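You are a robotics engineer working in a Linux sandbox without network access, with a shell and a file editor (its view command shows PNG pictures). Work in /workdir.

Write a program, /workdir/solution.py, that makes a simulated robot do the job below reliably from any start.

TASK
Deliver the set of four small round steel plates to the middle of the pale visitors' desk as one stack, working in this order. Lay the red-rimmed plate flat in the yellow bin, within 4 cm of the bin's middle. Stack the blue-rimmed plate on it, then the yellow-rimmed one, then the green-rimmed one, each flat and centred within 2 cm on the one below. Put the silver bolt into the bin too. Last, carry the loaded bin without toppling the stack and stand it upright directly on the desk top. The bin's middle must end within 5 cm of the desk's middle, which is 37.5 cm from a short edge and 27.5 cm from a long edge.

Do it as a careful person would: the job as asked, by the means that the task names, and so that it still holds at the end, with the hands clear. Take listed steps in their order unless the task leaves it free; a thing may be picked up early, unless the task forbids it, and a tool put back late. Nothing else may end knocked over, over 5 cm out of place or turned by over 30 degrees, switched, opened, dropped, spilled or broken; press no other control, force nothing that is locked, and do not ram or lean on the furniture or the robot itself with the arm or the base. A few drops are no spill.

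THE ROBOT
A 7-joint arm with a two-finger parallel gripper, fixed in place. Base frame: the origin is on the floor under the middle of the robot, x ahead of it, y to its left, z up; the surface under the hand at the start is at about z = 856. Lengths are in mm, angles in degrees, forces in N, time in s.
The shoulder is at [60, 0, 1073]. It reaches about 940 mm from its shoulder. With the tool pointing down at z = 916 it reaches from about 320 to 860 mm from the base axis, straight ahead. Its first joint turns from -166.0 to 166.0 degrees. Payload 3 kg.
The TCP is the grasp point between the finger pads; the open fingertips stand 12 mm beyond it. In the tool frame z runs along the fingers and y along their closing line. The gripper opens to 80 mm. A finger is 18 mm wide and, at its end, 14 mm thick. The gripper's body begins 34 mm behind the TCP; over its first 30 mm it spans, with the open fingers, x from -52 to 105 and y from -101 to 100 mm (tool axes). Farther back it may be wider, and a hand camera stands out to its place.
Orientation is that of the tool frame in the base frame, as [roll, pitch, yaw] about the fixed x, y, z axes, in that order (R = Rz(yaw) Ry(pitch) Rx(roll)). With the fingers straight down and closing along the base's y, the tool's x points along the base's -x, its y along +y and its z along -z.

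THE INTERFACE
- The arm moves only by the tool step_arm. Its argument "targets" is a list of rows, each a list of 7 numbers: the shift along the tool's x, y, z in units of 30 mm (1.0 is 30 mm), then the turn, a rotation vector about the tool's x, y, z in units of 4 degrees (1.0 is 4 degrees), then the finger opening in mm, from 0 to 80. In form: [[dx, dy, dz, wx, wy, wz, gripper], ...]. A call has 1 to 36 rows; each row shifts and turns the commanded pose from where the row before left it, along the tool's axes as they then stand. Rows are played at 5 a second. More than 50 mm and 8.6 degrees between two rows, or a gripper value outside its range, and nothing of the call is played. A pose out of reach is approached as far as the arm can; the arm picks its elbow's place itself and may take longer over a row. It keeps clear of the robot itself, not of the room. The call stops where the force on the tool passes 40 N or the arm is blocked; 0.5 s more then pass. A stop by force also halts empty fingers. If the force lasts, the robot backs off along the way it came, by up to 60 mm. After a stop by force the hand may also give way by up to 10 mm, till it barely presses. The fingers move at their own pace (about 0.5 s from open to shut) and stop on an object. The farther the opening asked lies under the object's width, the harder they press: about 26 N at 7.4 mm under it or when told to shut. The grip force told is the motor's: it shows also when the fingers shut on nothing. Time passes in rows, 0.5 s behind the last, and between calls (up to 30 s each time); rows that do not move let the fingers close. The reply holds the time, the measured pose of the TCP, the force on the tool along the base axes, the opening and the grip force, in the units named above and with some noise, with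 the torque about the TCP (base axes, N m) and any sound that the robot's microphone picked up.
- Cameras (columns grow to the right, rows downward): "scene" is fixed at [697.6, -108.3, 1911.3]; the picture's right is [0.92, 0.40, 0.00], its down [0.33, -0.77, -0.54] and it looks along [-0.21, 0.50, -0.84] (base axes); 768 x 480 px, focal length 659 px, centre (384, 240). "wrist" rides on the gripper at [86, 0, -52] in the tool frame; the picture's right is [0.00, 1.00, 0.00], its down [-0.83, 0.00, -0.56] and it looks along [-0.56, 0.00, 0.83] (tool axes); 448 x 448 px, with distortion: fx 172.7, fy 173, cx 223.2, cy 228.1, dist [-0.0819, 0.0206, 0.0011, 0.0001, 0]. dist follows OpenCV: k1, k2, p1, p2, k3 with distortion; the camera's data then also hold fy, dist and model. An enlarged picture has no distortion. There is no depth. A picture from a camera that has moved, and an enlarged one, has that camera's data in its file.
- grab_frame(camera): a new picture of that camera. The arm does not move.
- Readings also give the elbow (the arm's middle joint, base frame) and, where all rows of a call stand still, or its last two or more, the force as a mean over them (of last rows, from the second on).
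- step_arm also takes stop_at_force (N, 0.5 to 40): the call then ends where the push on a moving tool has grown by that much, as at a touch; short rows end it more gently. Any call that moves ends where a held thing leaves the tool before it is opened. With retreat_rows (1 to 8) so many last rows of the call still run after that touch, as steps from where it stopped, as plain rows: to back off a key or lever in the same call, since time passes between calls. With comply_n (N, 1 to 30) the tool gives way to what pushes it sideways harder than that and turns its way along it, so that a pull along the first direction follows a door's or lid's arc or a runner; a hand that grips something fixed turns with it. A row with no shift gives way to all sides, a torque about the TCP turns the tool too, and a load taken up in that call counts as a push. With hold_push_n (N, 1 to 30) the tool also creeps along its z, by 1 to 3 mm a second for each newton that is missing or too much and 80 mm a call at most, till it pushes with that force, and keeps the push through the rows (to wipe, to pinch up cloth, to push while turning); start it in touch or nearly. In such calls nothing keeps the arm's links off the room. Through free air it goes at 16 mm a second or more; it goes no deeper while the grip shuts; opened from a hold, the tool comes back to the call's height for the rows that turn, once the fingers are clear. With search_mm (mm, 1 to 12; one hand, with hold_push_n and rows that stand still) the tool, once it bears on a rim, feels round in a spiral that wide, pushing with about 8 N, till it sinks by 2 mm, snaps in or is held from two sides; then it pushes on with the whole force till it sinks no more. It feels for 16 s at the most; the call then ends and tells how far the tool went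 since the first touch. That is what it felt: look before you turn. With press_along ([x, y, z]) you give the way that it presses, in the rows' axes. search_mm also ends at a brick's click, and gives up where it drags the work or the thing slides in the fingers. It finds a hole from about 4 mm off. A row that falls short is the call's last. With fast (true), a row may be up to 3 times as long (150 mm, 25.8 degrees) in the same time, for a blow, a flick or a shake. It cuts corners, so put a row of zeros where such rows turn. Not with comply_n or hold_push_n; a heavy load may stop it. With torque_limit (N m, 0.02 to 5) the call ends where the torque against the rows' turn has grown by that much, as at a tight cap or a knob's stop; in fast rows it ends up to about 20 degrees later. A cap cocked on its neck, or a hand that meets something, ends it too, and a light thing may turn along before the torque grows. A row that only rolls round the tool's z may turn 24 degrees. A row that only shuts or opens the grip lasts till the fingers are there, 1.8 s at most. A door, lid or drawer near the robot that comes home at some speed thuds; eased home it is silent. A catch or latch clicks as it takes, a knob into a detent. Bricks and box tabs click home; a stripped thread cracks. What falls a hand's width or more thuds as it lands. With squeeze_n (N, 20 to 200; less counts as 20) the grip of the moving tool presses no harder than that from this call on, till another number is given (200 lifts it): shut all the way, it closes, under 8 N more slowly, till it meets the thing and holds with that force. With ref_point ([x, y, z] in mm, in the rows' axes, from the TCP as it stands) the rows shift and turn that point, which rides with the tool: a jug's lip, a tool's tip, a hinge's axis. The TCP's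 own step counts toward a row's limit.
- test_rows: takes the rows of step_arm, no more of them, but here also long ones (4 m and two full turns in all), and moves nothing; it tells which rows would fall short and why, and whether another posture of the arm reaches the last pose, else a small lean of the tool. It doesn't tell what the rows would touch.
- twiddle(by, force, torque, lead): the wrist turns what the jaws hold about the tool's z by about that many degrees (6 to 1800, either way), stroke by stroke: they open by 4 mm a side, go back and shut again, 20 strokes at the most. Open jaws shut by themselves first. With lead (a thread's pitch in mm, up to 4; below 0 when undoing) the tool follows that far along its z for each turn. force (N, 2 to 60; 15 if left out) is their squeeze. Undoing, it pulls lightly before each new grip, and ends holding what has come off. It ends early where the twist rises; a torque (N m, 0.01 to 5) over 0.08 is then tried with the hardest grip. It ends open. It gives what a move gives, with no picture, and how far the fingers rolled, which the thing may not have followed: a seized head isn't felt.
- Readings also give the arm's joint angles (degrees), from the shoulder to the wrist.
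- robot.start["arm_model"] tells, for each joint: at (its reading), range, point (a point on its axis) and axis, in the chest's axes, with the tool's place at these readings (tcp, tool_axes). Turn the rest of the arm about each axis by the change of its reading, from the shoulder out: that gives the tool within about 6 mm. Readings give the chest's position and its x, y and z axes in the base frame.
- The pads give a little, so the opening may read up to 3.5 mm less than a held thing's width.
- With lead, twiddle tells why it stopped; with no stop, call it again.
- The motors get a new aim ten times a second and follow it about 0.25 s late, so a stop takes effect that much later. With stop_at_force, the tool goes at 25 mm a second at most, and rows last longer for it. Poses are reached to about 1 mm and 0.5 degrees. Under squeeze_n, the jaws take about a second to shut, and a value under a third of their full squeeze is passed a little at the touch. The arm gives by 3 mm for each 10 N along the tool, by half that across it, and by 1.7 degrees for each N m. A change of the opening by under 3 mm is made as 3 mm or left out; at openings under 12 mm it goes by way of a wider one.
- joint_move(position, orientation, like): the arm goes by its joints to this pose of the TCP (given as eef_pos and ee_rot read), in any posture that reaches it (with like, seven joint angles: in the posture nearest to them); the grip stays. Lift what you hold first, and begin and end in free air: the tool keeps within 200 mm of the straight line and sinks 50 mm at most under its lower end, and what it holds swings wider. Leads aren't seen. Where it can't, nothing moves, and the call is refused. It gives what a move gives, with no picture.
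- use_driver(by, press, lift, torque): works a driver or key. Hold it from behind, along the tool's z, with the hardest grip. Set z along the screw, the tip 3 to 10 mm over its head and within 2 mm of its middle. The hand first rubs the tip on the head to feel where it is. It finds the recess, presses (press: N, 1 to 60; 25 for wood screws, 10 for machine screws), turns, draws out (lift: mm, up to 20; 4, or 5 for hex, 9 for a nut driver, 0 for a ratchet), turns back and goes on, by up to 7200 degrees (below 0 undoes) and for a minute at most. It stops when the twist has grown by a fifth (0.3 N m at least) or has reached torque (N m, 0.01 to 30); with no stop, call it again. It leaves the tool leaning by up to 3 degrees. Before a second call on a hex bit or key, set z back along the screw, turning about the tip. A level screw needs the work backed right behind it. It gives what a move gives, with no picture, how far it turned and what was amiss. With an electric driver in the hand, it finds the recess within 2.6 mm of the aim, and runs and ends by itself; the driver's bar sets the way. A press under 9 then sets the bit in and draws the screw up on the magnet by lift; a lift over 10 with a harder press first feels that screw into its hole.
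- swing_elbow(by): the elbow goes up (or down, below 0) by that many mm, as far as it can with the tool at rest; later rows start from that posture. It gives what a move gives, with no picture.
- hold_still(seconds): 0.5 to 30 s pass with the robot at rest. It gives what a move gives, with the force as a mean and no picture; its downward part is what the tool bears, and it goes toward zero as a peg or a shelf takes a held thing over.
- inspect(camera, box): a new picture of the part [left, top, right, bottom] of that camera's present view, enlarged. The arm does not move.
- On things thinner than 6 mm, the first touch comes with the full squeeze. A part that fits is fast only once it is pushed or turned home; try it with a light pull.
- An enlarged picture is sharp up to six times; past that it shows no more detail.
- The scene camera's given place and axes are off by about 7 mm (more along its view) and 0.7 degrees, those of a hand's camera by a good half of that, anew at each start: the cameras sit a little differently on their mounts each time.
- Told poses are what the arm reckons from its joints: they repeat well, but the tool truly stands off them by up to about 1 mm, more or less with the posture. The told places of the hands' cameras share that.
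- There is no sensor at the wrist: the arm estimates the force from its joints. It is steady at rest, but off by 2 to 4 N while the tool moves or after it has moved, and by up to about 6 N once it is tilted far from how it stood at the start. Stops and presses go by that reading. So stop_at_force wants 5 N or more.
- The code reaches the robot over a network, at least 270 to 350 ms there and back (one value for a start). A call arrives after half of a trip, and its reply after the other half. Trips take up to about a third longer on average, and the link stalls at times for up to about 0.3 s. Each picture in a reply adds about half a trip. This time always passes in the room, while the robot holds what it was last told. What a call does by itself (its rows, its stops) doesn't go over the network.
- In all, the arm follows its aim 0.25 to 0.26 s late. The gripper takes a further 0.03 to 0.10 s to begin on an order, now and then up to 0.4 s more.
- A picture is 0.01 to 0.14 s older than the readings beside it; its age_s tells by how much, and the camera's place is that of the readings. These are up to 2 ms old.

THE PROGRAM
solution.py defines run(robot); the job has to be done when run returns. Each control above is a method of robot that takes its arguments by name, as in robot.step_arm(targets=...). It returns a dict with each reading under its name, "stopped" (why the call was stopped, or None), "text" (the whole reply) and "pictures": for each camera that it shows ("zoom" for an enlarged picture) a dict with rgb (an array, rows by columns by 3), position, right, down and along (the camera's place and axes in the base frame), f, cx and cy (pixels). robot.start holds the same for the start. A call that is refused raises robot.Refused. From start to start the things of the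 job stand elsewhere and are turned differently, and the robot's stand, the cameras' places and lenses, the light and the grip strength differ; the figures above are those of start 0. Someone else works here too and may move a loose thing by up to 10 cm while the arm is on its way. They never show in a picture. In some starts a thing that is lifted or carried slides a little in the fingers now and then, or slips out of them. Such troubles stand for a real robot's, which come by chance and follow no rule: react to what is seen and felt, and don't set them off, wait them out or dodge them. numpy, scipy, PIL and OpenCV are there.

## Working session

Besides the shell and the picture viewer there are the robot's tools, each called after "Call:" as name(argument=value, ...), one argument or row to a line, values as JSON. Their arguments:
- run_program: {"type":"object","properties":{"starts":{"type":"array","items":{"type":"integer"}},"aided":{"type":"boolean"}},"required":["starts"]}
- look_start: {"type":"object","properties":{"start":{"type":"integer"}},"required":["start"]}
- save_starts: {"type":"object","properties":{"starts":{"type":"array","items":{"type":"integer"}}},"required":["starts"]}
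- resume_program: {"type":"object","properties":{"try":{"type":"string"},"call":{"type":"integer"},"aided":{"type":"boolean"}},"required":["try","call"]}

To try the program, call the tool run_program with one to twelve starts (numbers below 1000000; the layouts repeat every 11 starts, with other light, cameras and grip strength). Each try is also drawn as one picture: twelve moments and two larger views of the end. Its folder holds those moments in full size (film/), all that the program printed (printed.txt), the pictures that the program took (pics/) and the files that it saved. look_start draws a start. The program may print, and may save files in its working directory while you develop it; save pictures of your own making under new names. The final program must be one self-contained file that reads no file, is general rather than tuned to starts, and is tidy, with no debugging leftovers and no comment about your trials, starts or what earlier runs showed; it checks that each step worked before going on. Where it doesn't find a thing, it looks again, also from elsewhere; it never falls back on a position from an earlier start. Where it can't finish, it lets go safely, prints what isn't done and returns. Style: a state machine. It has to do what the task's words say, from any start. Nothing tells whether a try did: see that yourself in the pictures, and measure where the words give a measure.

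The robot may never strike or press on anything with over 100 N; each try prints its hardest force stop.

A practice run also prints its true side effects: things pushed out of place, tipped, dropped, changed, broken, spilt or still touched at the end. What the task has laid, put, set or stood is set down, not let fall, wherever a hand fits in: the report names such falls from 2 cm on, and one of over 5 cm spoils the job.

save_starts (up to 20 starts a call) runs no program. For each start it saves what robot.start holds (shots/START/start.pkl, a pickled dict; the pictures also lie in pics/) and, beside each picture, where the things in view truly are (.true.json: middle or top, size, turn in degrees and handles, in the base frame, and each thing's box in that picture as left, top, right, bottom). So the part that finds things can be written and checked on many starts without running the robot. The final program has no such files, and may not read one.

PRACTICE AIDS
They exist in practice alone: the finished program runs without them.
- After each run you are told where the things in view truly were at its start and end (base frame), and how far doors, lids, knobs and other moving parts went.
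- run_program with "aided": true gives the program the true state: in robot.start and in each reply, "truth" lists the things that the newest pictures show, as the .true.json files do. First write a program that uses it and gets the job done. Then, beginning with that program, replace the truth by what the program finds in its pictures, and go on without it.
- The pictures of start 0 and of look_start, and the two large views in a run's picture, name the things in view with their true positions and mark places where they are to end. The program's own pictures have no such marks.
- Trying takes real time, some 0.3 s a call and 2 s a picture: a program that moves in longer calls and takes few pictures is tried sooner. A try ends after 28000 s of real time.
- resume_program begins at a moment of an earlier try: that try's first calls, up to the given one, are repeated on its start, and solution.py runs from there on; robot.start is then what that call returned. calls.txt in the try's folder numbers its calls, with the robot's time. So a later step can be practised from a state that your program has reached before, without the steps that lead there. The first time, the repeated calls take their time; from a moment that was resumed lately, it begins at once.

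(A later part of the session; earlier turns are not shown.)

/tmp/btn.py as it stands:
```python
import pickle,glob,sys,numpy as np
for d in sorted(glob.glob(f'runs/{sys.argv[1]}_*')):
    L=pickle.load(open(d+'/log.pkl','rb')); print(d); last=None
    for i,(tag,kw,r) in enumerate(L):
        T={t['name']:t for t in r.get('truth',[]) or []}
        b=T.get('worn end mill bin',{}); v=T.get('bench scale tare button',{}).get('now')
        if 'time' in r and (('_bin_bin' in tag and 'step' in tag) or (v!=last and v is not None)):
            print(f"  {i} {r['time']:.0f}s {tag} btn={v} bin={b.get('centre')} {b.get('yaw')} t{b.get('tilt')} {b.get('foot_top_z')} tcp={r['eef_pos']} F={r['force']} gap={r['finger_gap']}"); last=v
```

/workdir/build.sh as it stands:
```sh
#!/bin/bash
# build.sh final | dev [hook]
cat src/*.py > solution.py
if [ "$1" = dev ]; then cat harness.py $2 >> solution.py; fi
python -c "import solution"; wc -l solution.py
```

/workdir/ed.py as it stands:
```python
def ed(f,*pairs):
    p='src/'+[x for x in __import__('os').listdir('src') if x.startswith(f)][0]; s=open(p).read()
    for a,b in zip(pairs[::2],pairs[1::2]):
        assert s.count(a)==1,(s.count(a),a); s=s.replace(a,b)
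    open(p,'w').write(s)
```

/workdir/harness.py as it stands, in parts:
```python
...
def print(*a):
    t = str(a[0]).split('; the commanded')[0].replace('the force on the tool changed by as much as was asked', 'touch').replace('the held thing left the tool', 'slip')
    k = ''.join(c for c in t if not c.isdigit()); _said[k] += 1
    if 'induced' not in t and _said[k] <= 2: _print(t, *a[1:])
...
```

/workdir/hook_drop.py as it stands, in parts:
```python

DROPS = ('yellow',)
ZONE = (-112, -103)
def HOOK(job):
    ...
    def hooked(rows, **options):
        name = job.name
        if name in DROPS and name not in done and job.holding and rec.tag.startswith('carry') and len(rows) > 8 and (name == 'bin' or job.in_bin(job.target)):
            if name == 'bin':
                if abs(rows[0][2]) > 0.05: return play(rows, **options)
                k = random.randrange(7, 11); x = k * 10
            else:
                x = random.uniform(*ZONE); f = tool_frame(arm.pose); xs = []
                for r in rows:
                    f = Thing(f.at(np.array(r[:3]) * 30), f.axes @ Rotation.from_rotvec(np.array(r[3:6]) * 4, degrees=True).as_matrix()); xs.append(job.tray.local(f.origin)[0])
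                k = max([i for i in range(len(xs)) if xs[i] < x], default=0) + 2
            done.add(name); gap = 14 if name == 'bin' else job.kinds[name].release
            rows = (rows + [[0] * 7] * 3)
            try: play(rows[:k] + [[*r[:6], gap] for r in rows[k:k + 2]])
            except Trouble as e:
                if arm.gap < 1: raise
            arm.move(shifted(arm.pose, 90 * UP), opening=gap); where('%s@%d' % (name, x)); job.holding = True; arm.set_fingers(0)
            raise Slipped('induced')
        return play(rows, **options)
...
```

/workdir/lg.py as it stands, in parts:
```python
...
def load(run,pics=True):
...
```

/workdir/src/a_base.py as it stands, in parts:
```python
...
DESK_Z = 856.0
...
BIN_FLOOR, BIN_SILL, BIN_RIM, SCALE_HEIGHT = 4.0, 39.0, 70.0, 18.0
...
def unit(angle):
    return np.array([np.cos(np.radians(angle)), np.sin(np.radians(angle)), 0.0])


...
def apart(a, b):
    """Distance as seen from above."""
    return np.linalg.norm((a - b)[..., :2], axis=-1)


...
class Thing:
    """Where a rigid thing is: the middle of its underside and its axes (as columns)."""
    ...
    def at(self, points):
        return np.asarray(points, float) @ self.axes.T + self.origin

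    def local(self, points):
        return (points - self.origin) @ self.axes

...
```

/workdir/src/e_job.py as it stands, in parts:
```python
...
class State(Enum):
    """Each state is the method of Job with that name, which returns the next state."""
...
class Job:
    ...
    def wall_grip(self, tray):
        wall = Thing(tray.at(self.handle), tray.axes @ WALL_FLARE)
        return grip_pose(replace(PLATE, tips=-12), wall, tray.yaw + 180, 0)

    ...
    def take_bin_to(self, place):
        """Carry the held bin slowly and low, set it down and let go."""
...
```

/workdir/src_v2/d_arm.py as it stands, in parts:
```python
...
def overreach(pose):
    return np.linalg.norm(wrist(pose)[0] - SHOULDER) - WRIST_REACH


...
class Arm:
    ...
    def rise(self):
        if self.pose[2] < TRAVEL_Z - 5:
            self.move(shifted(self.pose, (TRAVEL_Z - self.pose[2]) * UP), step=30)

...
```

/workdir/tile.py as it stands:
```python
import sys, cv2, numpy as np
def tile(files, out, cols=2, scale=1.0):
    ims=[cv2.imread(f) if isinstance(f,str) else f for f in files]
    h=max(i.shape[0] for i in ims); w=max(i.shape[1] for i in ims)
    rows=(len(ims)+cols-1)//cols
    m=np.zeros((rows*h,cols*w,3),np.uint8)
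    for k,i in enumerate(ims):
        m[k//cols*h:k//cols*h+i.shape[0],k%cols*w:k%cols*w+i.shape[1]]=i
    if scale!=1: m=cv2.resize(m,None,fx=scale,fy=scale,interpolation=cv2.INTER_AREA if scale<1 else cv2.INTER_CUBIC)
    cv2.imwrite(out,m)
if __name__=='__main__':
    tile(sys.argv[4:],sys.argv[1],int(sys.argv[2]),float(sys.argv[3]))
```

View /tmp/t.png

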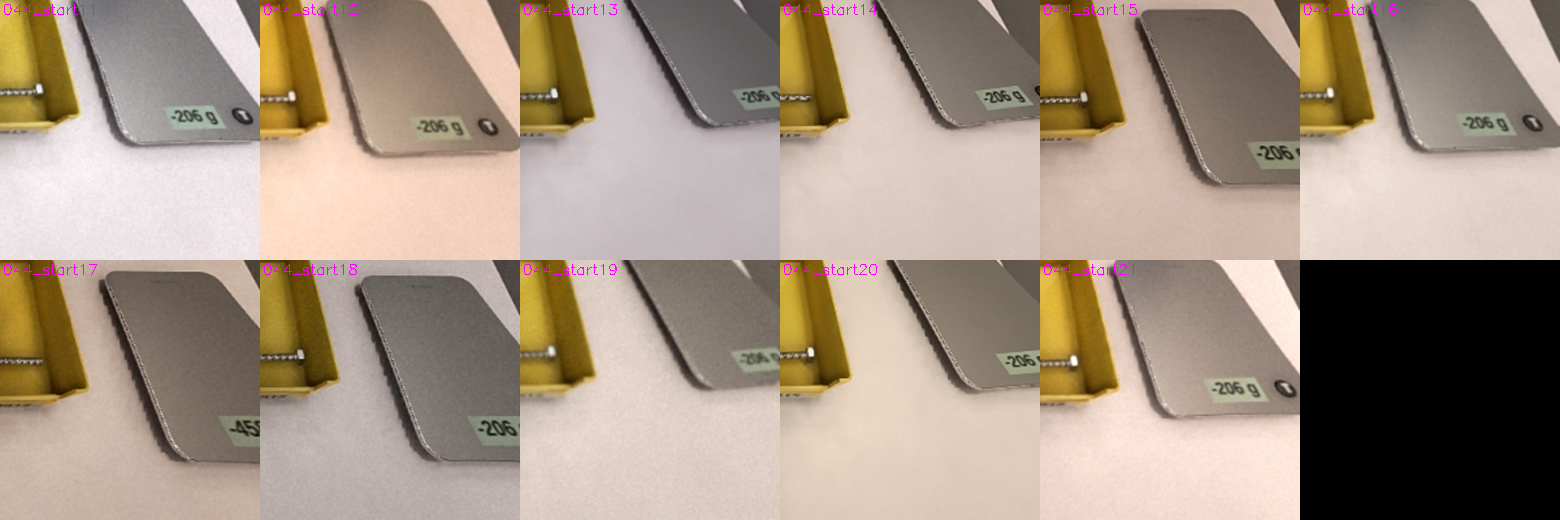

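```bash
cd /workdir && python3 /tmp/btn.py 044 | awk '/runs/{p=($1 ~ /start1[27]$/)} p' | grep -v "grip_bin.*gap=\(19\|20\|79\|80\)" | cut -c1-200; python3 /tmp/disp.py 044_start17 595 144 1
```

```text
runs/044_start12
  1 4s step_arm:survey_desk btn=0.2 bin=[669.0, 340.0, 910.0] -45.0 t1 [874.0, 946.0] tcp=[417.8, 430.7, 1196.1] F=[-0.1, -0.1, -0.2] gap=79.9
  23 45s step_arm:grip_bin_bin btn=-0.0 bin=[668.0, 341.0, 910.0] -45.0 t1 [874.0, 946.0] tcp=[604.4, 379.5, 928.5] F=[-0.1, -1.5, -0.2] gap=2.9
  24 47s step_arm:shift_bin_bin btn=-0.0 bin=[669.0, 341.0, 923.0] -45.0 t1 [887.0, 960.0] tcp=[605.0, 379.4, 941.7] F=[0.6, 0.0, -3.2] gap=2.9
  25 48s step_arm:shift_bin_bin btn=-0.0 bin=[674.0, 346.0, 909.0] -45.0 t0 [874.0, 944.0] tcp=[615.1, 390.1, 943.3] F=[0.5, -1.3, 0.1] gap=2.9
  26 50s step_arm:shift_bin_bin btn=-0.0 bin=[674.0, 346.0, 909.0] -45.0 t0 [874.0, 944.0] tcp=[615.0, 390.2, 943.3] F=[-0.7, -2.1, -0.6] gap=2.9
  27 51s step_arm:shift_bin_bin btn=-0.0 bin=[674.0, 346.0, 909.0] -45.0 t0 [874.0, 944.0] tcp=[614.8, 390.1, 943.2] F=[-0.1, -0.1, -0.7] gap=19.7
  28 52s step_arm:shift_bin_bin btn=-0.0 bin=[674.0, 346.0, 909.0] -45.0 t0 [874.0, 944.0] tcp=[614.2, 390.3, 973.7] F=[-0.6, 0.2, -1.4] gap=19.7
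  41 72s step_arm:grip_bin_bin btn=-0.0 bin=[674.0, 347.0, 909.0] -45.0 t0 [874.0, 945.0] tcp=[609.9, 385.4, 930.4] F=[-0.5, 2.6, -0.8] gap=2.9
  42 73s step_arm:shift_bin_bin btn=-0.0 bin=[674.0, 346.0, 920.0] -45.0 t0 [884.0, 956.0] tcp=[609.9, 385.1, 941.1] F=[-0.7, 0.2, -2.7] gap=2.9
  43 74s step_arm:shift_bin_bin btn=-0.0 bin=[679.0, 351.0, 921.0] -44.0 t1 [886.0, 957.0] tcp=[614.9, 389.3, 941.8] F=[-0.3, -0.6, -2.0] gap=2.9
  44 76s step_arm:shift_bin_bin btn=-0.0 bin=[679.0, 352.0, 910.0] -44.0 t1 [874.0, 945.0] tcp=[614.7, 390.7, 930.2] F=[0.8, -1.1, 0.6] gap=2.9
  45 77s step_arm:shift_bin_bin btn=-0.0 bin=[679.0, 352.0, 909.0] -44.0 t0 [874.0, 944.0] tcp=[614.4, 390.4, 929.0] F=[-0.6, -0.1, -0.4] gap=19.9
  46 79s step_arm:shift_bin_bin btn=-0.0 bin=[679.0, 352.0, 909.0] -44.0 t0 [874.0, 944.0] tcp=[614.9, 389.2, 974.3] F=[0.0, -0.2, -1.5] gap=19.9
  191 333s step_arm:grip_bin_bin btn=-0.0 bin=[679.0, 352.0, 909.0] -44.0 t0 [874.0, 944.0] tcp=[615.0, 391.2, 928.8] F=[-0.6, -1.3, 2.4] gap=2.9
  192 335s step_arm:carry_bin_bin btn=-0.0 bin=[677.0, 352.0, 922.0] -44.0 t0 [886.0, 957.0] tcp=[614.1, 391.2, 941.8] F=[0.3, 0.8, -5.3] gap=2.9
  193 340s step_arm:carry_bin_bin btn=-0.0 bin=[506.0, 486.0, 920.0] -44.0 t0 [885.0, 956.0] tcp=[442.5, 523.8, 940.6] F=[-0.3, 0.2, -6.1] gap=2.9
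  194 342s step_arm:carry_bin_bin btn=-0.0 bin=[506.0, 486.0, 891.0] -45.0 t0 [856.0, 926.0] tcp=[442.3, 524.9, 910.9] F=[0.2, 0.4, -4.8] gap=2.9
  195 344s step_arm:carry_bin_bin btn=-0.0 bin=[506.0, 486.0, 891.0] -44.0 t0 [856.0, 926.0] tcp=[442.4, 524.5, 910.9] F=[-0.3, -1.3, 1.2] gap=19.9
  196 346s step_arm:carry_bin_bin btn=-0.0 bin=[506.0, 486.0, 891.0] -44.0 t0 [856.0, 926.0] tcp=[442.5, 524.5, 955.7] F=[-0.1, 0.1, -0.8] gap=19.9
runs/044_start17
  3 6s step_arm:survey_desk btn=0.2 bin=[631.0, 257.0, 910.0] -45.0 t1 [874.0, 946.0] tcp=[524.6, 337.8, 1157.0] F=[-2.1, 1.8, -0.8] gap=80.0
  24 46s step_arm:grip_bin_bin btn=-0.0 bin=[630.0, 257.0, 910.0] -45.0 t1 [874.0, 946.0] tcp=[567.1, 296.2, 929.7] F=[-1.3, 0.1, 0.2] gap=2.9
  25 48s step_arm:shift_bin_bin btn=-0.0 bin=[631.0, 257.0, 909.0] -44.0 t0 [874.0, 945.0] tcp=[567.9, 296.8, 943.5] F=[0.3, 1.8, 0.6] gap=2.9
  26 49s step_arm:shift_bin_bin btn=-0.0 bin=[639.0, 261.0, 909.0] -45.0 t0 [874.0, 944.0] tcp=[575.9, 301.9, 943.5] F=[-2.4, -1.2, 5.6] gap=2.9
  27 51s step_arm:shift_bin_bin btn=-0.0 bin=[640.0, 262.0, 909.0] -45.0 t0 [874.0, 944.0] tcp=[576.9, 302.5, 943.5] F=[-0.8, -0.1, 1.9] gap=2.9
  28 52s step_arm:shift_bin_bin btn=-0.0 bin=[640.0, 262.0, 909.0] -45.0 t0 [874.0, 944.0] tcp=[575.7, 302.2, 943.1] F=[0.2, 0.1, 1.2] gap=19.8
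  29 54s step_arm:shift_bin_bin btn=-0.0 bin=[640.0, 262.0, 909.0] -45.0 t0 [874.0, 944.0] tcp=[576.9, 302.8, 973.8] F=[-0.9, 0.4, -1.3] gap=19.8
  187 330s step_arm:grip_bin_bin btn=-0.0 bin=[639.0, 262.0, 909.0] -45.0 t0 [874.0, 944.0] tcp=[575.9, 301.3, 929.0] F=[0.7, -2.0, 1.1] gap=2.9
  188 332s step_arm:carry_bin_bin btn=-0.0 bin=[639.0, 262.0, 922.0] -45.0 t0 [887.0, 958.0] tcp=[575.7, 301.0, 942.2] F=[-0.1, 0.7, -5.8] gap=2.9
  189 338s step_arm:carry_bin_bin btn=-0.0 bin=[470.0, 449.0, 922.0] -45.0 t0 [887.0, 957.0] tcp=[406.4, 488.3, 941.7] F=[0.0, 0.1, -4.4] gap=2.9
  190 341s step_arm:carry_bin_bin btn=-0.0 bin=[470.0, 450.0, 891.0] -45.0 t0 [856.0, 926.0] tcp=[407.1, 488.8, 911.4] F=[-1.0, -0.6, -6.0] gap=2.9
  191 342s step_arm:carry_bin_bin btn=-0.0 bin=[470.0, 449.0, 891.0] -45.0 t0 [856.0, 926.0] tcp=[407.3, 488.8, 911.5] F=[-0.9, -0.7, 0.2] gap=19.9
  192 344s step_arm:carry_bin_bin btn=-0.0 bin=[470.0, 449.0, 891.0] -45.0 t0 [856.0, 926.0] tcp=[406.5, 489.2, 955.9] F=[-0.1, -0.3, -0.3] gap=19.9
35
```

View /tmp/t.png

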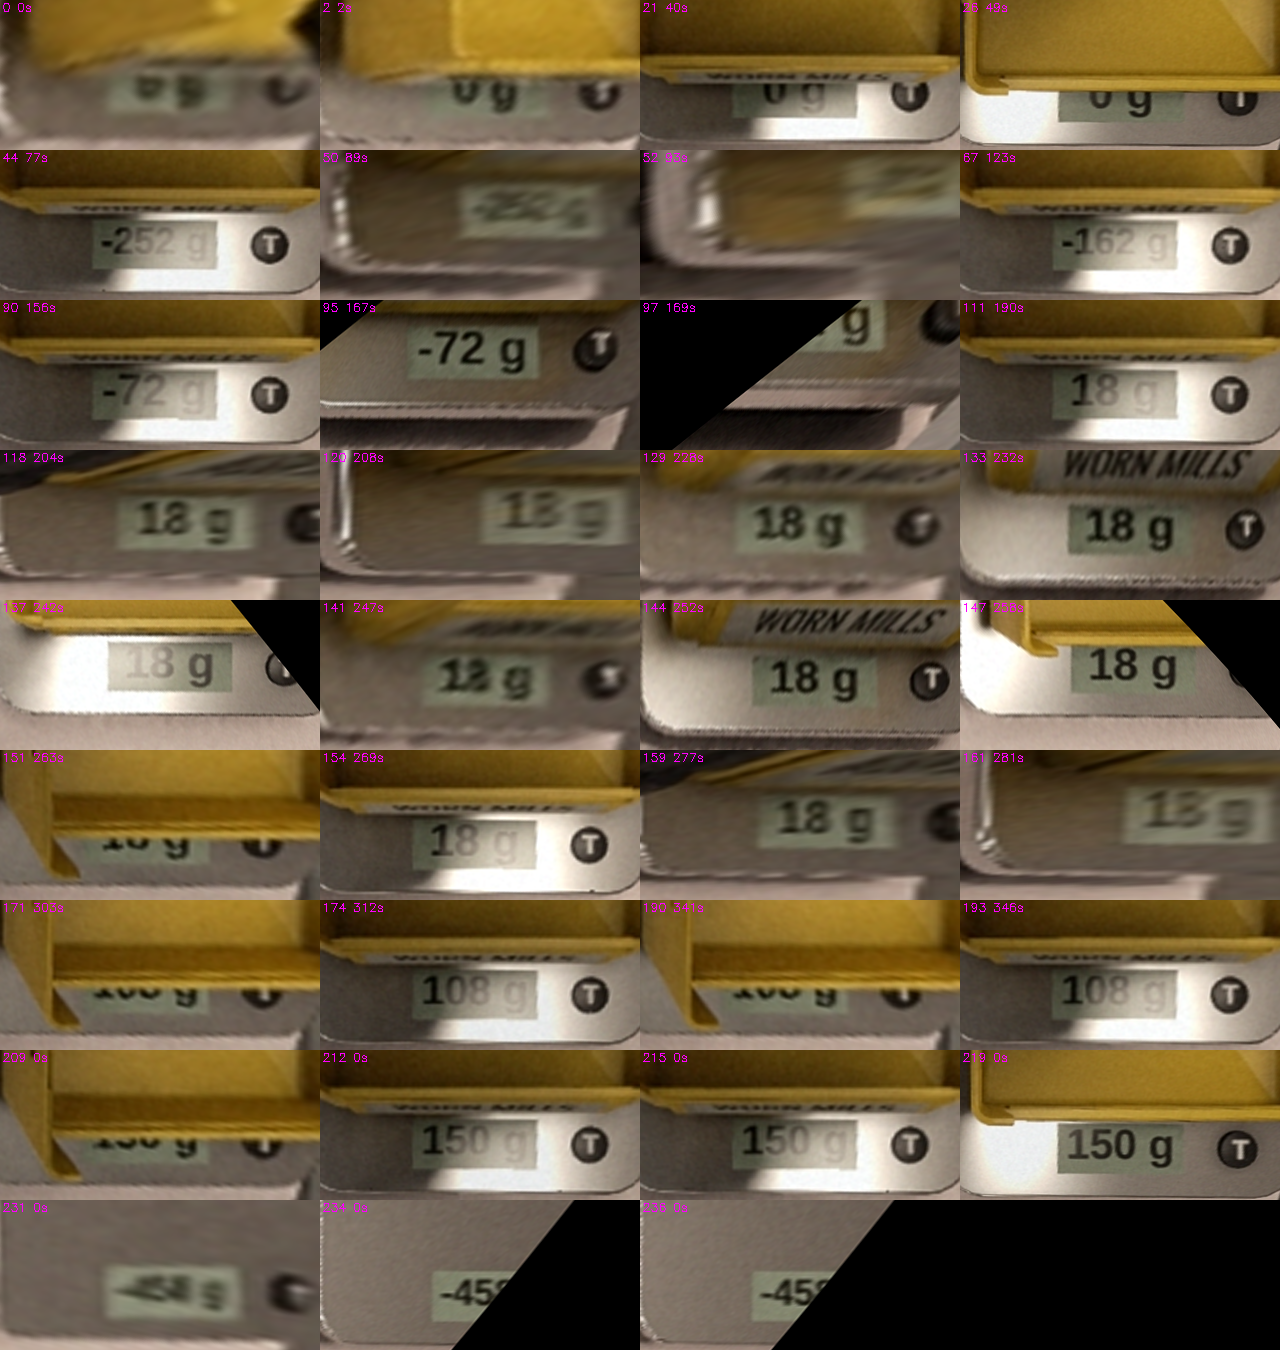

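```bash
cd /workdir && python3 - <<'E'
from ed import ed
ed('e',
'''        """Carry the held bin slowly and low, set it down and let go."""
        goal = self.wall_grip(place)
        height = DESK_Z + SCALE_HEIGHT * (self.tray.origin[2] > DESK_Z) + 13
''','''        """Carry the held bin slowly and low, the lower the shorter the way; set it down and let go."""
        goal, lift = self.wall_grip(place), np.clip(apart(self.tray.origin, place.origin) / 6, 2, 13)
        height = DESK_Z + SCALE_HEIGHT * (self.tray.origin[2] > DESK_Z) + lift
''')
E
cat > hook_move.py <<'E'

def HOOK(job):
    import random
    shift_bin, done = job.shift_bin, []
    rec = job.arm.robot
    def hooked():
        if done: return shift_bin()
        done.append(1)
        old = job.tray
        while True:
            s = random.uniform(45, 100) * unit(random.uniform(0, 360))
            place = Thing(old.at(s), old.axes)
            if -95 < s[0] < 72 and abs(s[1]) < 68 and overreach(job.wall_grip(place)) < -5: break
        job.take_bin_to(place); job.tray = old; job.arm.rise()
        print('moved by', s.round()[:2])
        return State.GRIP_BIN
    job.shift_bin = hooked
    approach = job.approach
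    def stop():
        T = [t for t in rec.grab_frame(camera='wrist').get('truth', []) if t['name'] == 'worn end mill bin']
        print('bin at', job.scale.local(np.array(T[0]['centre'], float)).round()[:2], T[0]['yaw'], T[0]['tilt'], 'believed', job.scale.local(job.tray.origin).round(), 'shifts', job.visits[State.SHIFT_BIN, 'bin'] - 1, job.fallen)
        return State.END
    job.approach = stop
    job.report = lambda: 0
E
./build.sh dev hook_move.py
```

```text
1560 solution.py
```

Call:
run_program(
  starts=[22,23,24,25,26,27,28,30,31,32],
  aided=true,
)

```text
start 22: the program ran to its end; ended at 102 s after 59 calls; force stops 0; side effects: none; picture: runs/045_start22/film.png
truly, at the start (base frame, mm): stop disc middle [349.0, 530.0, 862.0], turned -151.0 degrees; mill bin top [709.0, 371.0, 879.0], turned -45.0 degrees; stop disc middle [515.0, 582.0, 862.0], turned -4.0 degrees; stop disc middle [413.0, 246.0, 862.0], turned -5.0 degrees; stop disc middle [496.0, 282.0, 862.0], turned 147.0 degrees; bolt middle [431.0, 438.0, 865.0], turned 142.0 degrees; worn end mill bin middle [709.0, 371.0, 910.0], turned -45.0 degrees; visitor counter top [537.0, 519.0, 856.0], turned -64.0 degrees; potted plant middle [282.0, 633.0, 933.0], turned -45.0 degrees
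truly, at the end (base frame, mm): stop disc middle [349.0, 530.0, 862.0], turned -151.0 degrees; mill bin top [717.0, 379.0, 878.0], turned -45.0 degrees; stop disc middle [515.0, 582.0, 862.0], turned -4.0 degrees; stop disc middle [413.0, 246.0, 862.0], turned -5.0 degrees; stop disc middle [496.0, 282.0, 862.0], turned 147.0 degrees; bolt middle [431.0, 438.0, 865.0], turned 142.0 degrees; worn end mill bin middle [717.0, 379.0, 909.0], turned -45.0 degrees; visitor counter top [537.0, 519.0, 856.0], turned -64.0 degrees; bench scale middle [696.0, 358.0, 865.0], turned -45.0 degrees; bench scale tare button middle [674.0, 258.0, 875.0], slid to -0.0 (shut 0.0, open 2.0)
truly, parts that move: bench scale tare button slides from 0 (shut) to 2 (open) mm: 0.2 at the start, -0 to 0.2 on the way, -0 at the end
moved by [-62.  46.]
bin at [13.  0.] -45.0 0 believed [13.  1.  0.] shifts 1 set()
100 s

start 23: the program ran to its end; ended at 98 s after 58 calls; force stops 0; side effects: none; picture: runs/045_start23/film.png
truly, at the start (base frame, mm): stop disc middle [292.0, 520.0, 862.0], turned 52.0 degrees; mill bin top [668.0, 340.0, 879.0], turned -45.0 degrees; stop disc middle [553.0, 414.0, 862.0], turned 119.0 degrees; stop disc middle [371.0, 226.0, 862.0], turned -158.0 degrees; stop disc middle [453.0, 97.0, 862.0], turned 23.0 degrees; bolt middle [693.0, 614.0, 865.0], turned -90.0 degrees; worn end mill bin middle [669.0, 340.0, 910.0], turned -45.0 degrees; visitor counter top [501.0, 484.0, 856.0], turned -64.0 degrees; potted plant middle [241.0, 603.0, 933.0], turned -45.0 degrees
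truly, at the end (base frame, mm): stop disc middle [292.0, 520.0, 862.0], turned 52.0 degrees; mill bin top [677.0, 346.0, 878.0], turned -45.0 degrees; stop disc middle [553.0, 414.0, 862.0], turned 119.0 degrees; stop disc middle [371.0, 226.0, 862.0], turned -158.0 degrees; stop disc middle [453.0, 97.0, 862.0], turned 23.0 degrees; bolt middle [693.0, 614.0, 865.0], turned -90.0 degrees; worn end mill bin middle [677.0, 346.0, 909.0], turned -45.0 degrees; visitor counter top [501.0, 484.0, 856.0], turned -64.0 degrees; bench scale middle [655.0, 327.0, 865.0], turned -45.0 degrees; bench scale tare button middle [633.0, 228.0, 875.0], slid to -0.0 (shut 0.0, open 2.0)
truly, parts that move: bench scale tare button slides from 0 (shut) to 2 (open) mm: 0.2 at the start, -0 to 0.2 on the way, -0 at the end
moved by [-83.  46.]
bin at [10. -0.] -45.0 0 believed [11. -1.  0.] shifts 1 set()
95 s

start 24: the program ran to its end; ended at 100 s after 59 calls; force stops 0; side effects: none; picture: runs/045_start24/film.png
truly, at the start (base frame, mm): stop disc middle [584.0, 437.0, 862.0], turned -76.0 degrees; mill bin top [723.0, 285.0, 879.0], turned -45.0 degrees; stop disc middle [501.0, 321.0, 862.0], turned -58.0 degrees; stop disc middle [436.0, 175.0, 862.0], turned -40.0 degrees; stop disc middle [402.0, 262.0, 862.0], turned 9.0 degrees; bolt middle [657.0, 529.0, 865.0], turned 106.0 degrees; worn end mill bin middle [724.0, 286.0, 910.0], turned -45.0 degrees; visitor counter top [501.0, 484.0, 856.0], turned -64.0 degrees; potted plant middle [296.0, 548.0, 933.0], turned -45.0 degrees; bowl of dried flowers middle [340.0, 685.0, 911.0], turned -45.0 degrees
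truly, at the end (base frame, mm): stop disc middle [584.0, 437.0, 862.0], turned -76.0 degrees; mill bin top [731.0, 290.0, 878.0], turned -45.0 degrees; stop disc middle [501.0, 321.0, 862.0], turned -58.0 degrees; stop disc middle [436.0, 175.0, 862.0], turned -40.0 degrees; stop disc middle [402.0, 262.0, 862.0], turned 9.0 degrees; bolt middle [657.0, 529.0, 865.0], turned 106.0 degrees; worn end mill bin middle [731.0, 290.0, 909.0], turned -45.0 degrees; visitor counter top [501.0, 484.0, 856.0], turned -64.0 degrees; bench scale middle [710.0, 273.0, 865.0], turned -45.0 degrees; bench scale tare button middle [689.0, 173.0, 875.0], slid to -0.0 (shut 0.0, open 2.0)
truly, parts that move: bench scale tare button slides from 0 (shut) to 2 (open) mm: 0.2 at the start, -0 to 0.4 on the way, -0 at the end
moved by [-28. -67.]
bin at [13. -0.] -45.0 0 believed [13. -0.  0.] shifts 1 set()
97 s

start 25: the program ran to its end; ended at 92 s after 58 calls; force stops 0; side effects: none; picture: runs/045_start25/film.png
truly, at the start (base frame, mm): stop disc middle [391.0, 353.0, 862.0], turned -22.0 degrees; mill bin top [750.0, 329.0, 879.0], turned -45.0 degrees; stop disc middle [482.0, 589.0, 862.0], turned 117.0 degrees; stop disc middle [499.0, 419.0, 862.0], turned -17.0 degrees; stop disc middle [464.0, 173.0, 862.0], turned -36.0 degrees; bolt middle [605.0, 419.0, 865.0], turned -131.0 degrees; worn end mill bin middle [751.0, 329.0, 910.0], turned -45.0 degrees; visitor counter top [537.0, 519.0, 856.0], turned -64.0 degrees; potted plant middle [323.0, 592.0, 933.0], turned -45.0 degrees; bowl of dried flowers middle [367.0, 729.0, 911.0], turned -45.0 degrees
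truly, at the end (base frame, mm): stop disc middle [391.0, 353.0, 862.0], turned -22.0 degrees; mill bin top [758.0, 337.0, 878.0], turned -45.0 degrees; stop disc middle [482.0, 589.0, 862.0], turned 117.0 degrees; stop disc middle [499.0, 419.0, 862.0], turned -17.0 degrees; stop disc middle [464.0, 173.0, 862.0], turned -36.0 degrees; bolt middle [605.0, 419.0, 865.0], turned -131.0 degrees; worn end mill bin middle [758.0, 337.0, 909.0], turned -45.0 degrees; visitor counter top [537.0, 519.0, 856.0], turned -64.0 degrees; bench scale middle [737.0, 316.0, 865.0], turned -45.0 degrees; bench scale tare button middle [716.0, 216.0, 875.0], slid to -0.0 (shut 0.0, open 2.0)
truly, parts that move: bench scale tare button slides from 0 (shut) to 2 (open) mm: 0.2 at the start, 0 to 0.6 on the way, -0 at the end
moved by [-49. -36.]
bin at [13. -1.] -45.0 0 believed [13.  1.  0.] shifts 1 set()
90 s

start 26: the program ran to its end; ended at 99 s after 58 calls; force stops 0; side effects: none; picture: runs/045_start26/film.png
truly, at the start (base frame, mm): stop disc middle [535.0, 456.0, 862.0], turned -110.0 degrees; mill bin top [669.0, 294.0, 879.0], turned -45.0 degrees; stop disc middle [470.0, 333.0, 862.0], turned 100.0 degrees; stop disc middle [351.0, 348.0, 862.0], turned 3.0 degrees; stop disc middle [470.0, 172.0, 862.0], turned -94.0 degrees; bolt middle [684.0, 489.0, 865.0], turned 77.0 degrees; worn end mill bin middle [669.0, 295.0, 910.0], turned -45.0 degrees; visitor counter top [501.0, 484.0, 856.0], turned -64.0 degrees; potted plant middle [242.0, 556.0, 933.0], turned -45.0 degrees; bowl of dried flowers middle [286.0, 694.0, 911.0], turned -45.0 degrees
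truly, at the end (base frame, mm): stop disc middle [535.0, 456.0, 862.0], turned -110.0 degrees; mill bin top [677.0, 302.0, 878.0], turned -44.0 degrees; stop disc middle [470.0, 333.0, 862.0], turned 100.0 degrees; stop disc middle [351.0, 348.0, 862.0], turned 3.0 degrees; stop disc middle [470.0, 172.0, 862.0], turned -94.0 degrees; bolt middle [684.0, 489.0, 865.0], turned 77.0 degrees; worn end mill bin middle [677.0, 302.0, 909.0], turned -44.0 degrees; visitor counter top [501.0, 484.0, 856.0], turned -64.0 degrees; bench scale middle [665.0, 274.0, 865.0], turned -38.0 degrees; bench scale tare button middle [656.0, 173.0, 875.0], slid to -0.0 (shut 0.0, open 2.0)
truly, parts that move: bench scale tare button slides from 0 (shut) to 2 (open) mm: 0.2 at the start, -0 to 0.2 on the way, -0 at the end
moved by [-82.  28.]
bin at [11.  0.] -44.0 0 believed [11. -1.  0.] shifts 1 set()
97 s

start 27: the program ran to its end; ended at 105 s after 59 calls; force stops 0; side effects: none; picture: runs/045_start27/film.png
truly, at the start (base frame, mm): stop disc middle [404.0, 520.0, 862.0], turned -50.0 degrees; mill bin top [669.0, 269.0, 879.0], turned -45.0 degrees; stop disc middle [427.0, 339.0, 862.0], turned -24.0 degrees; stop disc middle [470.0, 196.0, 862.0], turned 34.0 degrees; stop disc middle [447.0, 30.0, 862.0], turned 128.0 degrees; bolt middle [561.0, 545.0, 865.0], turned -177.0 degrees; worn end mill bin middle [669.0, 269.0, 910.0], turned -45.0 degrees; visitor counter top [501.0, 413.0, 856.0], turned -64.0 degrees; potted plant middle [243.0, 531.0, 933.0], turned -45.0 degrees; bowl of dried flowers middle [286.0, 669.0, 911.0], turned -45.0 degrees
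truly, at the end (base frame, mm): stop disc middle [404.0, 520.0, 862.0], turned -50.0 degrees; mill bin top [679.0, 278.0, 878.0], turned -44.0 degrees; stop disc middle [427.0, 339.0, 862.0], turned -24.0 degrees; stop disc middle [470.0, 196.0, 862.0], turned 34.0 degrees; stop disc middle [447.0, 30.0, 862.0], turned 128.0 degrees; bolt middle [561.0, 545.0, 865.0], turned -177.0 degrees; worn end mill bin middle [679.0, 278.0, 909.0], turned -44.0 degrees; visitor counter top [501.0, 413.0, 856.0], turned -64.0 degrees; bench scale middle [656.0, 256.0, 865.0], turned -45.0 degrees; bench scale tare button middle [634.0, 156.0, 875.0], slid to -0.0 (shut 0.0, open 2.0)
truly, parts that move: bench scale tare button slides from 0 (shut) to 2 (open) mm: 0.2 at the start, -0 to 0.2 on the way, -0 at the end
moved by [25. 53.]
bin at [12.  1.] -44.0 0 believed [13.  0.  0.] shifts 1 set()
103 s

start 28: the program ran to its end; ended at 100 s after 58 calls; force stops 0; side effects: none; picture: runs/045_start28/film.png
truly, at the start (base frame, mm): stop disc middle [270.0, 317.0, 862.0], turned -131.0 degrees; mill bin top [631.0, 256.0, 879.0], turned -45.0 degrees; stop disc middle [404.0, 612.0, 862.0], turned -63.0 degrees; stop disc middle [423.0, 91.0, 862.0], turned -69.0 degrees; stop disc middle [387.0, 288.0, 862.0], turned -44.0 degrees; bolt middle [692.0, 531.0, 865.0], turned -115.0 degrees; worn end mill bin middle [631.0, 256.0, 910.0], turned -45.0 degrees; visitor counter top [466.0, 448.0, 856.0], turned -64.0 degrees; bench scale tare button middle [596.0, 144.0, 875.0], slid to 0.2 (shut 0.0, open 2.0); bench scale middle [618.0, 243.0, 865.0], turned -45.0 degrees
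truly, at the end (base frame, mm): mill bin top [641.0, 266.0, 878.0], turned -44.0 degrees; stop disc middle [404.0, 612.0, 862.0], turned -63.0 degrees; stop disc middle [423.0, 91.0, 862.0], turned -69.0 degrees; stop disc middle [387.0, 288.0, 862.0], turned -44.0 degrees; bolt middle [692.0, 531.0, 865.0], turned -115.0 degrees; worn end mill bin middle [641.0, 266.0, 909.0], turned -44.0 degrees; visitor counter top [466.0, 448.0, 856.0], turned -64.0 degrees; bench scale middle [618.0, 243.0, 865.0], turned -45.0 degrees; bench scale tare button middle [596.0, 144.0, 875.0], slid to -0.0 (shut 0.0, open 2.0)
truly, parts that move: bench scale tare button slides from 0 (shut) to 2 (open) mm: 0.2 at the start, -0 to 0.2 on the way, -0 at the end
moved by [-22.  41.]
bin at [14. -0.] -44.0 0 believed [14.  1.  0.] shifts 1 set()
98 s

start 30: the program ran to its end; ended at 103 s after 61 calls; force stops 0; side effects: none; picture: runs/045_start30/film.png
truly, at the start (base frame, mm): stop disc middle [515.0, 320.0, 862.0], turned -85.0 degrees; mill bin top [756.0, 253.0, 879.0], turned -45.0 degrees; stop disc middle [611.0, 561.0, 862.0], turned -145.0 degrees; stop disc middle [401.0, 248.0, 862.0], turned -24.0 degrees; stop disc middle [580.0, 172.0, 862.0], turned -78.0 degrees; bolt middle [707.0, 567.0, 865.0], turned 153.0 degrees; worn end mill bin middle [756.0, 253.0, 910.0], turned -45.0 degrees; visitor counter top [536.0, 448.0, 856.0], turned -64.0 degrees
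truly, at the end (base frame, mm): stop disc middle [515.0, 320.0, 862.0], turned -85.0 degrees; mill bin top [764.0, 260.0, 878.0], turned -44.0 degrees; stop disc middle [611.0, 561.0, 862.0], turned -145.0 degrees; stop disc middle [401.0, 248.0, 862.0], turned -24.0 degrees; stop disc middle [580.0, 172.0, 862.0], turned -78.0 degrees; bolt middle [707.0, 567.0, 865.0], turned 153.0 degrees; worn end mill bin middle [764.0, 260.0, 909.0], turned -44.0 degrees; visitor counter top [536.0, 448.0, 856.0], turned -64.0 degrees; bench scale middle [743.0, 240.0, 865.0], turned -45.0 degrees; bench scale tare button middle [721.0, 140.0, 875.0], slid to -0.0 (shut 0.0, open 2.0)
truly, parts that move: bench scale tare button slides from 0 (shut) to 2 (open) mm: 0.2 at the start, -0 to 0.2 on the way, -0 at the end
moved by [49. 15.]
bin at [14.  0.] -44.0 0 believed [12.  0.  0.] shifts 1 set()
101 s

start 31: the program ran to its end; ended at 99 s after 58 calls; force stops 0; side effects: none; picture: runs/045_start31/film.png
truly, at the start (base frame, mm): stop disc middle [582.0, 564.0, 862.0], turned -107.0 degrees; mill bin top [728.0, 352.0, 879.0], turned -45.0 degrees; stop disc middle [436.0, 518.0, 862.0], turned 132.0 degrees; stop disc middle [420.0, 222.0, 862.0], turned -63.0 degrees; stop disc middle [396.0, 338.0, 862.0], turned 72.0 degrees; bolt middle [514.0, 616.0, 865.0], turned 105.0 degrees; worn end mill bin middle [728.0, 352.0, 910.0], turned -45.0 degrees; visitor counter top [501.0, 554.0, 856.0], turned -64.0 degrees
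truly, at the end (base frame, mm): stop disc middle [582.0, 564.0, 862.0], turned -107.0 degrees; mill bin top [739.0, 363.0, 878.0], turned -44.0 degrees; stop disc middle [436.0, 518.0, 862.0], turned 132.0 degrees; stop disc middle [420.0, 222.0, 862.0], turned -63.0 degrees; stop disc middle [396.0, 338.0, 862.0], turned 72.0 degrees; bolt middle [514.0, 616.0, 865.0], turned 105.0 degrees; worn end mill bin middle [739.0, 363.0, 909.0], turned -44.0 degrees; visitor counter top [501.0, 554.0, 856.0], turned -64.0 degrees; bench scale middle [715.0, 339.0, 865.0], turned -45.0 degrees; bench scale tare button middle [693.0, 239.0, 875.0], slid to -0.0 (shut 0.0, open 2.0)
truly, parts that move: bench scale tare button slides from 0 (shut) to 2 (open) mm: 0.2 at the start, -0 to 0.2 on the way, -0 at the end
moved by [34. 58.]
bin at [12. -0.] -44.0 0 believed [13. -1.  0.] shifts 1 set()
97 s

start 32: the program ran to its end; ended at 95 s after 58 calls; force stops 0; side effects: none; picture: runs/045_start32/film.png
truly, at the start (base frame, mm): stop disc middle [356.0, 632.0, 862.0], turned 59.0 degrees; mill bin top [672.0, 337.0, 879.0], turned -45.0 degrees; stop disc middle [479.0, 391.0, 862.0], turned -97.0 degrees; stop disc middle [407.0, 175.0, 862.0], turned 128.0 degrees; stop disc middle [509.0, 198.0, 862.0], turned -51.0 degrees; bolt middle [417.0, 525.0, 865.0], turned 79.0 degrees; worn end mill bin middle [672.0, 337.0, 910.0], turned -45.0 degrees; visitor counter top [501.0, 484.0, 856.0], turned -64.0 degrees
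truly, at the end (base frame, mm): stop disc middle [356.0, 632.0, 862.0], turned 59.0 degrees; mill bin top [682.0, 346.0, 878.0], turned -45.0 degrees; stop disc middle [479.0, 391.0, 862.0], turned -97.0 degrees; stop disc middle [407.0, 175.0, 862.0], turned 128.0 degrees; stop disc middle [509.0, 198.0, 862.0], turned -51.0 degrees; bolt middle [417.0, 525.0, 865.0], turned 79.0 degrees; worn end mill bin middle [682.0, 346.0, 909.0], turned -45.0 degrees; visitor counter top [501.0, 484.0, 856.0], turned -64.0 degrees; bench scale middle [659.0, 324.0, 865.0], turned -45.0 degrees; bench scale tare button middle [637.0, 224.0, 875.0], slid to -0.0 (shut 0.0, open 2.0)
truly, parts that move: bench scale tare button slides from 0 (shut) to 2 (open) mm: 0.2 at the start, -0 to 0.4 on the way, -0 at the end
moved by [-40. -21.]
bin at [12. -1.] -45.0 0 believed [13.  0.  0.] shifts 1 set()
93 s
```

```bash
cd /workdir && python3 - <<'E'
import pickle
L=pickle.load(open('runs/045_start26/log.pkl','rb'))
for i,(tag,kw,r) in enumerate(L):
    T={t['name']:t for t in r.get('truth',[]) or []}
    b=T.get('worn end mill bin',{}); s=T.get('bench scale',{})
    if 'time' in r and '_bin_bin' in tag and 'step' in tag:
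        print(f"{i} {r['time']:.0f}s {tag[9:]} scale={s.get('centre')} {s.get('yaw')} bin={b.get('centre')} t{b.get('tilt')} {b.get('foot_top_z')} tcp={r['eef_pos']} F={r['force']} gap={r['finger_gap']} {r['stopped']} {r.get('sound')}")
print(L[25][2]['text'][:700])
E
```

```text
18 36s grip_bin_bin scale=[656.0, 281.0, 865.0] -45.0 bin=[669.0, 295.0, 910.0] t1 [874.0, 946.0] tcp=[607.3, 332.0, 1055.7] F=[-0.2, -0.3, 0.0] gap=79.9 None None
19 37s grip_bin_bin scale=[656.0, 281.0, 865.0] -45.0 bin=[669.0, 295.0, 910.0] t1 [874.0, 946.0] tcp=[605.8, 332.8, 998.7] F=[0.2, 0.1, -0.1] gap=20.3 None None
21 39s grip_bin_bin scale=[656.0, 281.0, 865.0] -45.0 bin=[669.0, 295.0, 910.0] t1 [874.0, 946.0] tcp=[606.1, 332.8, 969.5] F=[-1.0, 1.1, 0.9] gap=20.3 None None
22 42s grip_bin_bin scale=[656.0, 281.0, 865.0] -45.0 bin=[669.0, 295.0, 910.0] t1 [874.0, 946.0] tcp=[606.5, 332.6, 928.3] F=[-0.1, -0.4, 0.5] gap=20.3 None None
23 44s grip_bin_bin scale=[656.0, 281.0, 865.0] -45.0 bin=[669.0, 294.0, 910.0] t1 [874.0, 946.0] tcp=[606.3, 332.9, 927.9] F=[-0.7, 0.9, -0.1] gap=2.9 None None
24 46s grip_bin_bin scale=[656.0, 281.0, 865.0] -45.0 bin=[669.0, 294.0, 925.0] t1 [888.0, 962.0] tcp=[605.8, 332.8, 942.8] F=[-1.0, 0.2, -3.1] gap=2.9 None None
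25 48s grip_bin_bin scale=[656.0, 281.0, 865.0] -45.0 bin=[591.0, 255.0, 923.0] t1 [887.0, 959.0] tcp=[527.9, 294.4, 940.5] F=[-0.8, 0.6, -2.3] gap=2.9 None None
26 50s grip_bin_bin scale=[656.0, 281.0, 865.0] -45.0 bin=[592.0, 256.0, 912.0] t1 [875.0, 949.0] tcp=[528.3, 294.9, 929.5] F=[-0.6, 1.2, -2.5] gap=2.9 None None
27 51s grip_bin_bin scale=[656.0, 281.0, 865.0] -45.0 bin=[592.0, 256.0, 909.0] t0 [874.0, 944.0] tcp=[528.7, 294.5, 930.1] F=[-0.9, 1.1, -0.2] gap=20.0 None None
28 53s grip_bin_bin scale=[656.0, 281.0, 865.0] -45.0 bin=[592.0, 256.0, 909.0] t0 [874.0, 944.0] tcp=[528.7, 295.1, 973.9] F=[0.7, 0.5, -0.8] gap=20.0 None None
29 54s grip_bin_bin scale=[656.0, 281.0, 865.0] -45.0 bin=[592.0, 256.0, 909.0] t0 [874.0, 944.0] tcp=[528.2, 295.0, 1055.6] F=[-1.3, 0.2, -0.4] gap=20.0 None None
30 56s grip_bin_bin scale=[656.0, 281.0, 865.0] -45.0 bin=[592.0, 256.0, 909.0] t0 [874.0, 944.0] tcp=[606.2, 332.7, 1055.9] F=[-0.5, 1.4, -0.5] gap=79.7 None None
31 58s grip_bin_bin scale=[656.0, 281.0, 865.0] -45.0 bin=[592.0, 256.0, 909.0] t0 [874.0, 944.0] tcp=[606.1, 332.2, 999.4] F=[-1.9, -0.7, -1.4] gap=19.8 None None
40 71s grip_bin_bin scale=[656.0, 281.0, 865.0] -45.0 bin=[592.0, 256.0, 909.0] t0 [874.0, 944.0] tcp=[528.2, 294.3, 1055.7] F=[-0.3, -0.6, 0.0] gap=79.7 None None
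41 72s grip_bin_bin scale=[656.0, 281.0, 865.0] -45.0 bin=[592.0, 256.0, 909.0] t0 [874.0, 944.0] tcp=[527.4, 294.0, 999.3] F=[-0.2, 0.5, -1.0] gap=19.6 None None
43 74s grip_bin_bin scale=[656.0, 281.0, 865.0] -45.0 bin=[592.0, 256.0, 909.0] t0 [874.0, 944.0] tcp=[528.8, 293.5, 968.4] F=[0.0, -0.2, 0.7] gap=19.6 None None
44 77s grip_bin_bin scale=[656.0, 281.0, 865.0] -45.0 bin=[592.0, 256.0, 909.0] t0 [874.0, 944.0] tcp=[528.1, 294.8, 929.6] F=[0.4, 0.6, -1.8] gap=19.6 None None
45 78s grip_bin_bin scale=[656.0, 281.0, 865.0] -45.0 bin=[592.0, 256.0, 909.0] t0 [874.0, 944.0] tcp=[528.1, 294.8, 929.6] F=[0.5, 0.6, -1.5] gap=2.9 None None
46 80s shift_bin_bin scale=[656.0, 281.0, 865.0] -45.0 bin=[591.0, 255.0, 909.0] t0 [874.0, 944.0] tcp=[527.7, 294.2, 941.6] F=[0.2, 0.1, -3.7] gap=2.9 None None
47 83s shift_bin_bin scale=[665.0, 274.0, 865.0] -38.0 bin=[677.0, 302.0, 909.0] t0 [874.0, 944.0] tcp=[613.8, 341.6, 943.5] F=[0.1, -0.1, -1.1] gap=2.9 None None
48 85s shift_bin_bin scale=[665.0, 274.0, 865.0] -38.0 bin=[677.0, 302.0, 909.0] t0 [874.0, 944.0] tcp=[613.7, 341.7, 943.5] F=[-0.6, -0.4, 1.2] gap=2.7 stopped in row 3: the force on the tool changed by as much as was asked; the commanded pose now lies on the row's line, as far along as the tool got None
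49 86s shift_bin_bin scale=[665.0, 274.0, 865.0] -38.0 bin=[677.0, 302.0, 909.0] t0 [874.0, 944.0] tcp=[613.7, 341.7, 943.4] F=[-0.5, -0.1, 0.4] gap=19.6 None None
50 88s shift_bin_bin scale=[665.0, 274.0, 865.0] -38.0 bin=[677.0, 302.0, 909.0] t0 [874.0, 944.0] tcp=[614.1, 341.0, 973.5] F=[0.0, -0.2, -1.8] gap=19.6 None None
time: 48.2
eef_pos: [527.9, 294.4, 940.5]
ee_rot: [-177.0, 0.1, -135.3]
force: [-0.8, 0.6, -2.3]
torque: [0.1, 0.19, -0.11]
finger_gap: 2.9
grasp_force: 39.3
joint angles: [53.3, 11.2, -20.8, 126.1, 1.5, 42.7, -12.9]
elbow: [165.1, 92.0, 1367.7]
joints allow a turn about the tool's z of: [170.0, -200.0]
chest position: [-0.1, 0.0, 1073.2]
chest axes: [[1.0, 0.0, 0.0], [0.0, 1.0, 0.0], [0.0, 0.0, 1.0]]
```

```bash
cd /workdir && sed -e "s/DROPS = ('yellow',)/DROPS = ('bin',)/" -e "s/random.randrange(7, 11)/random.randrange(4, 17)/" hook_drop.py > hook_bin.py && ./build.sh dev hook_bin.py
```

```text
1568 solution.py
```

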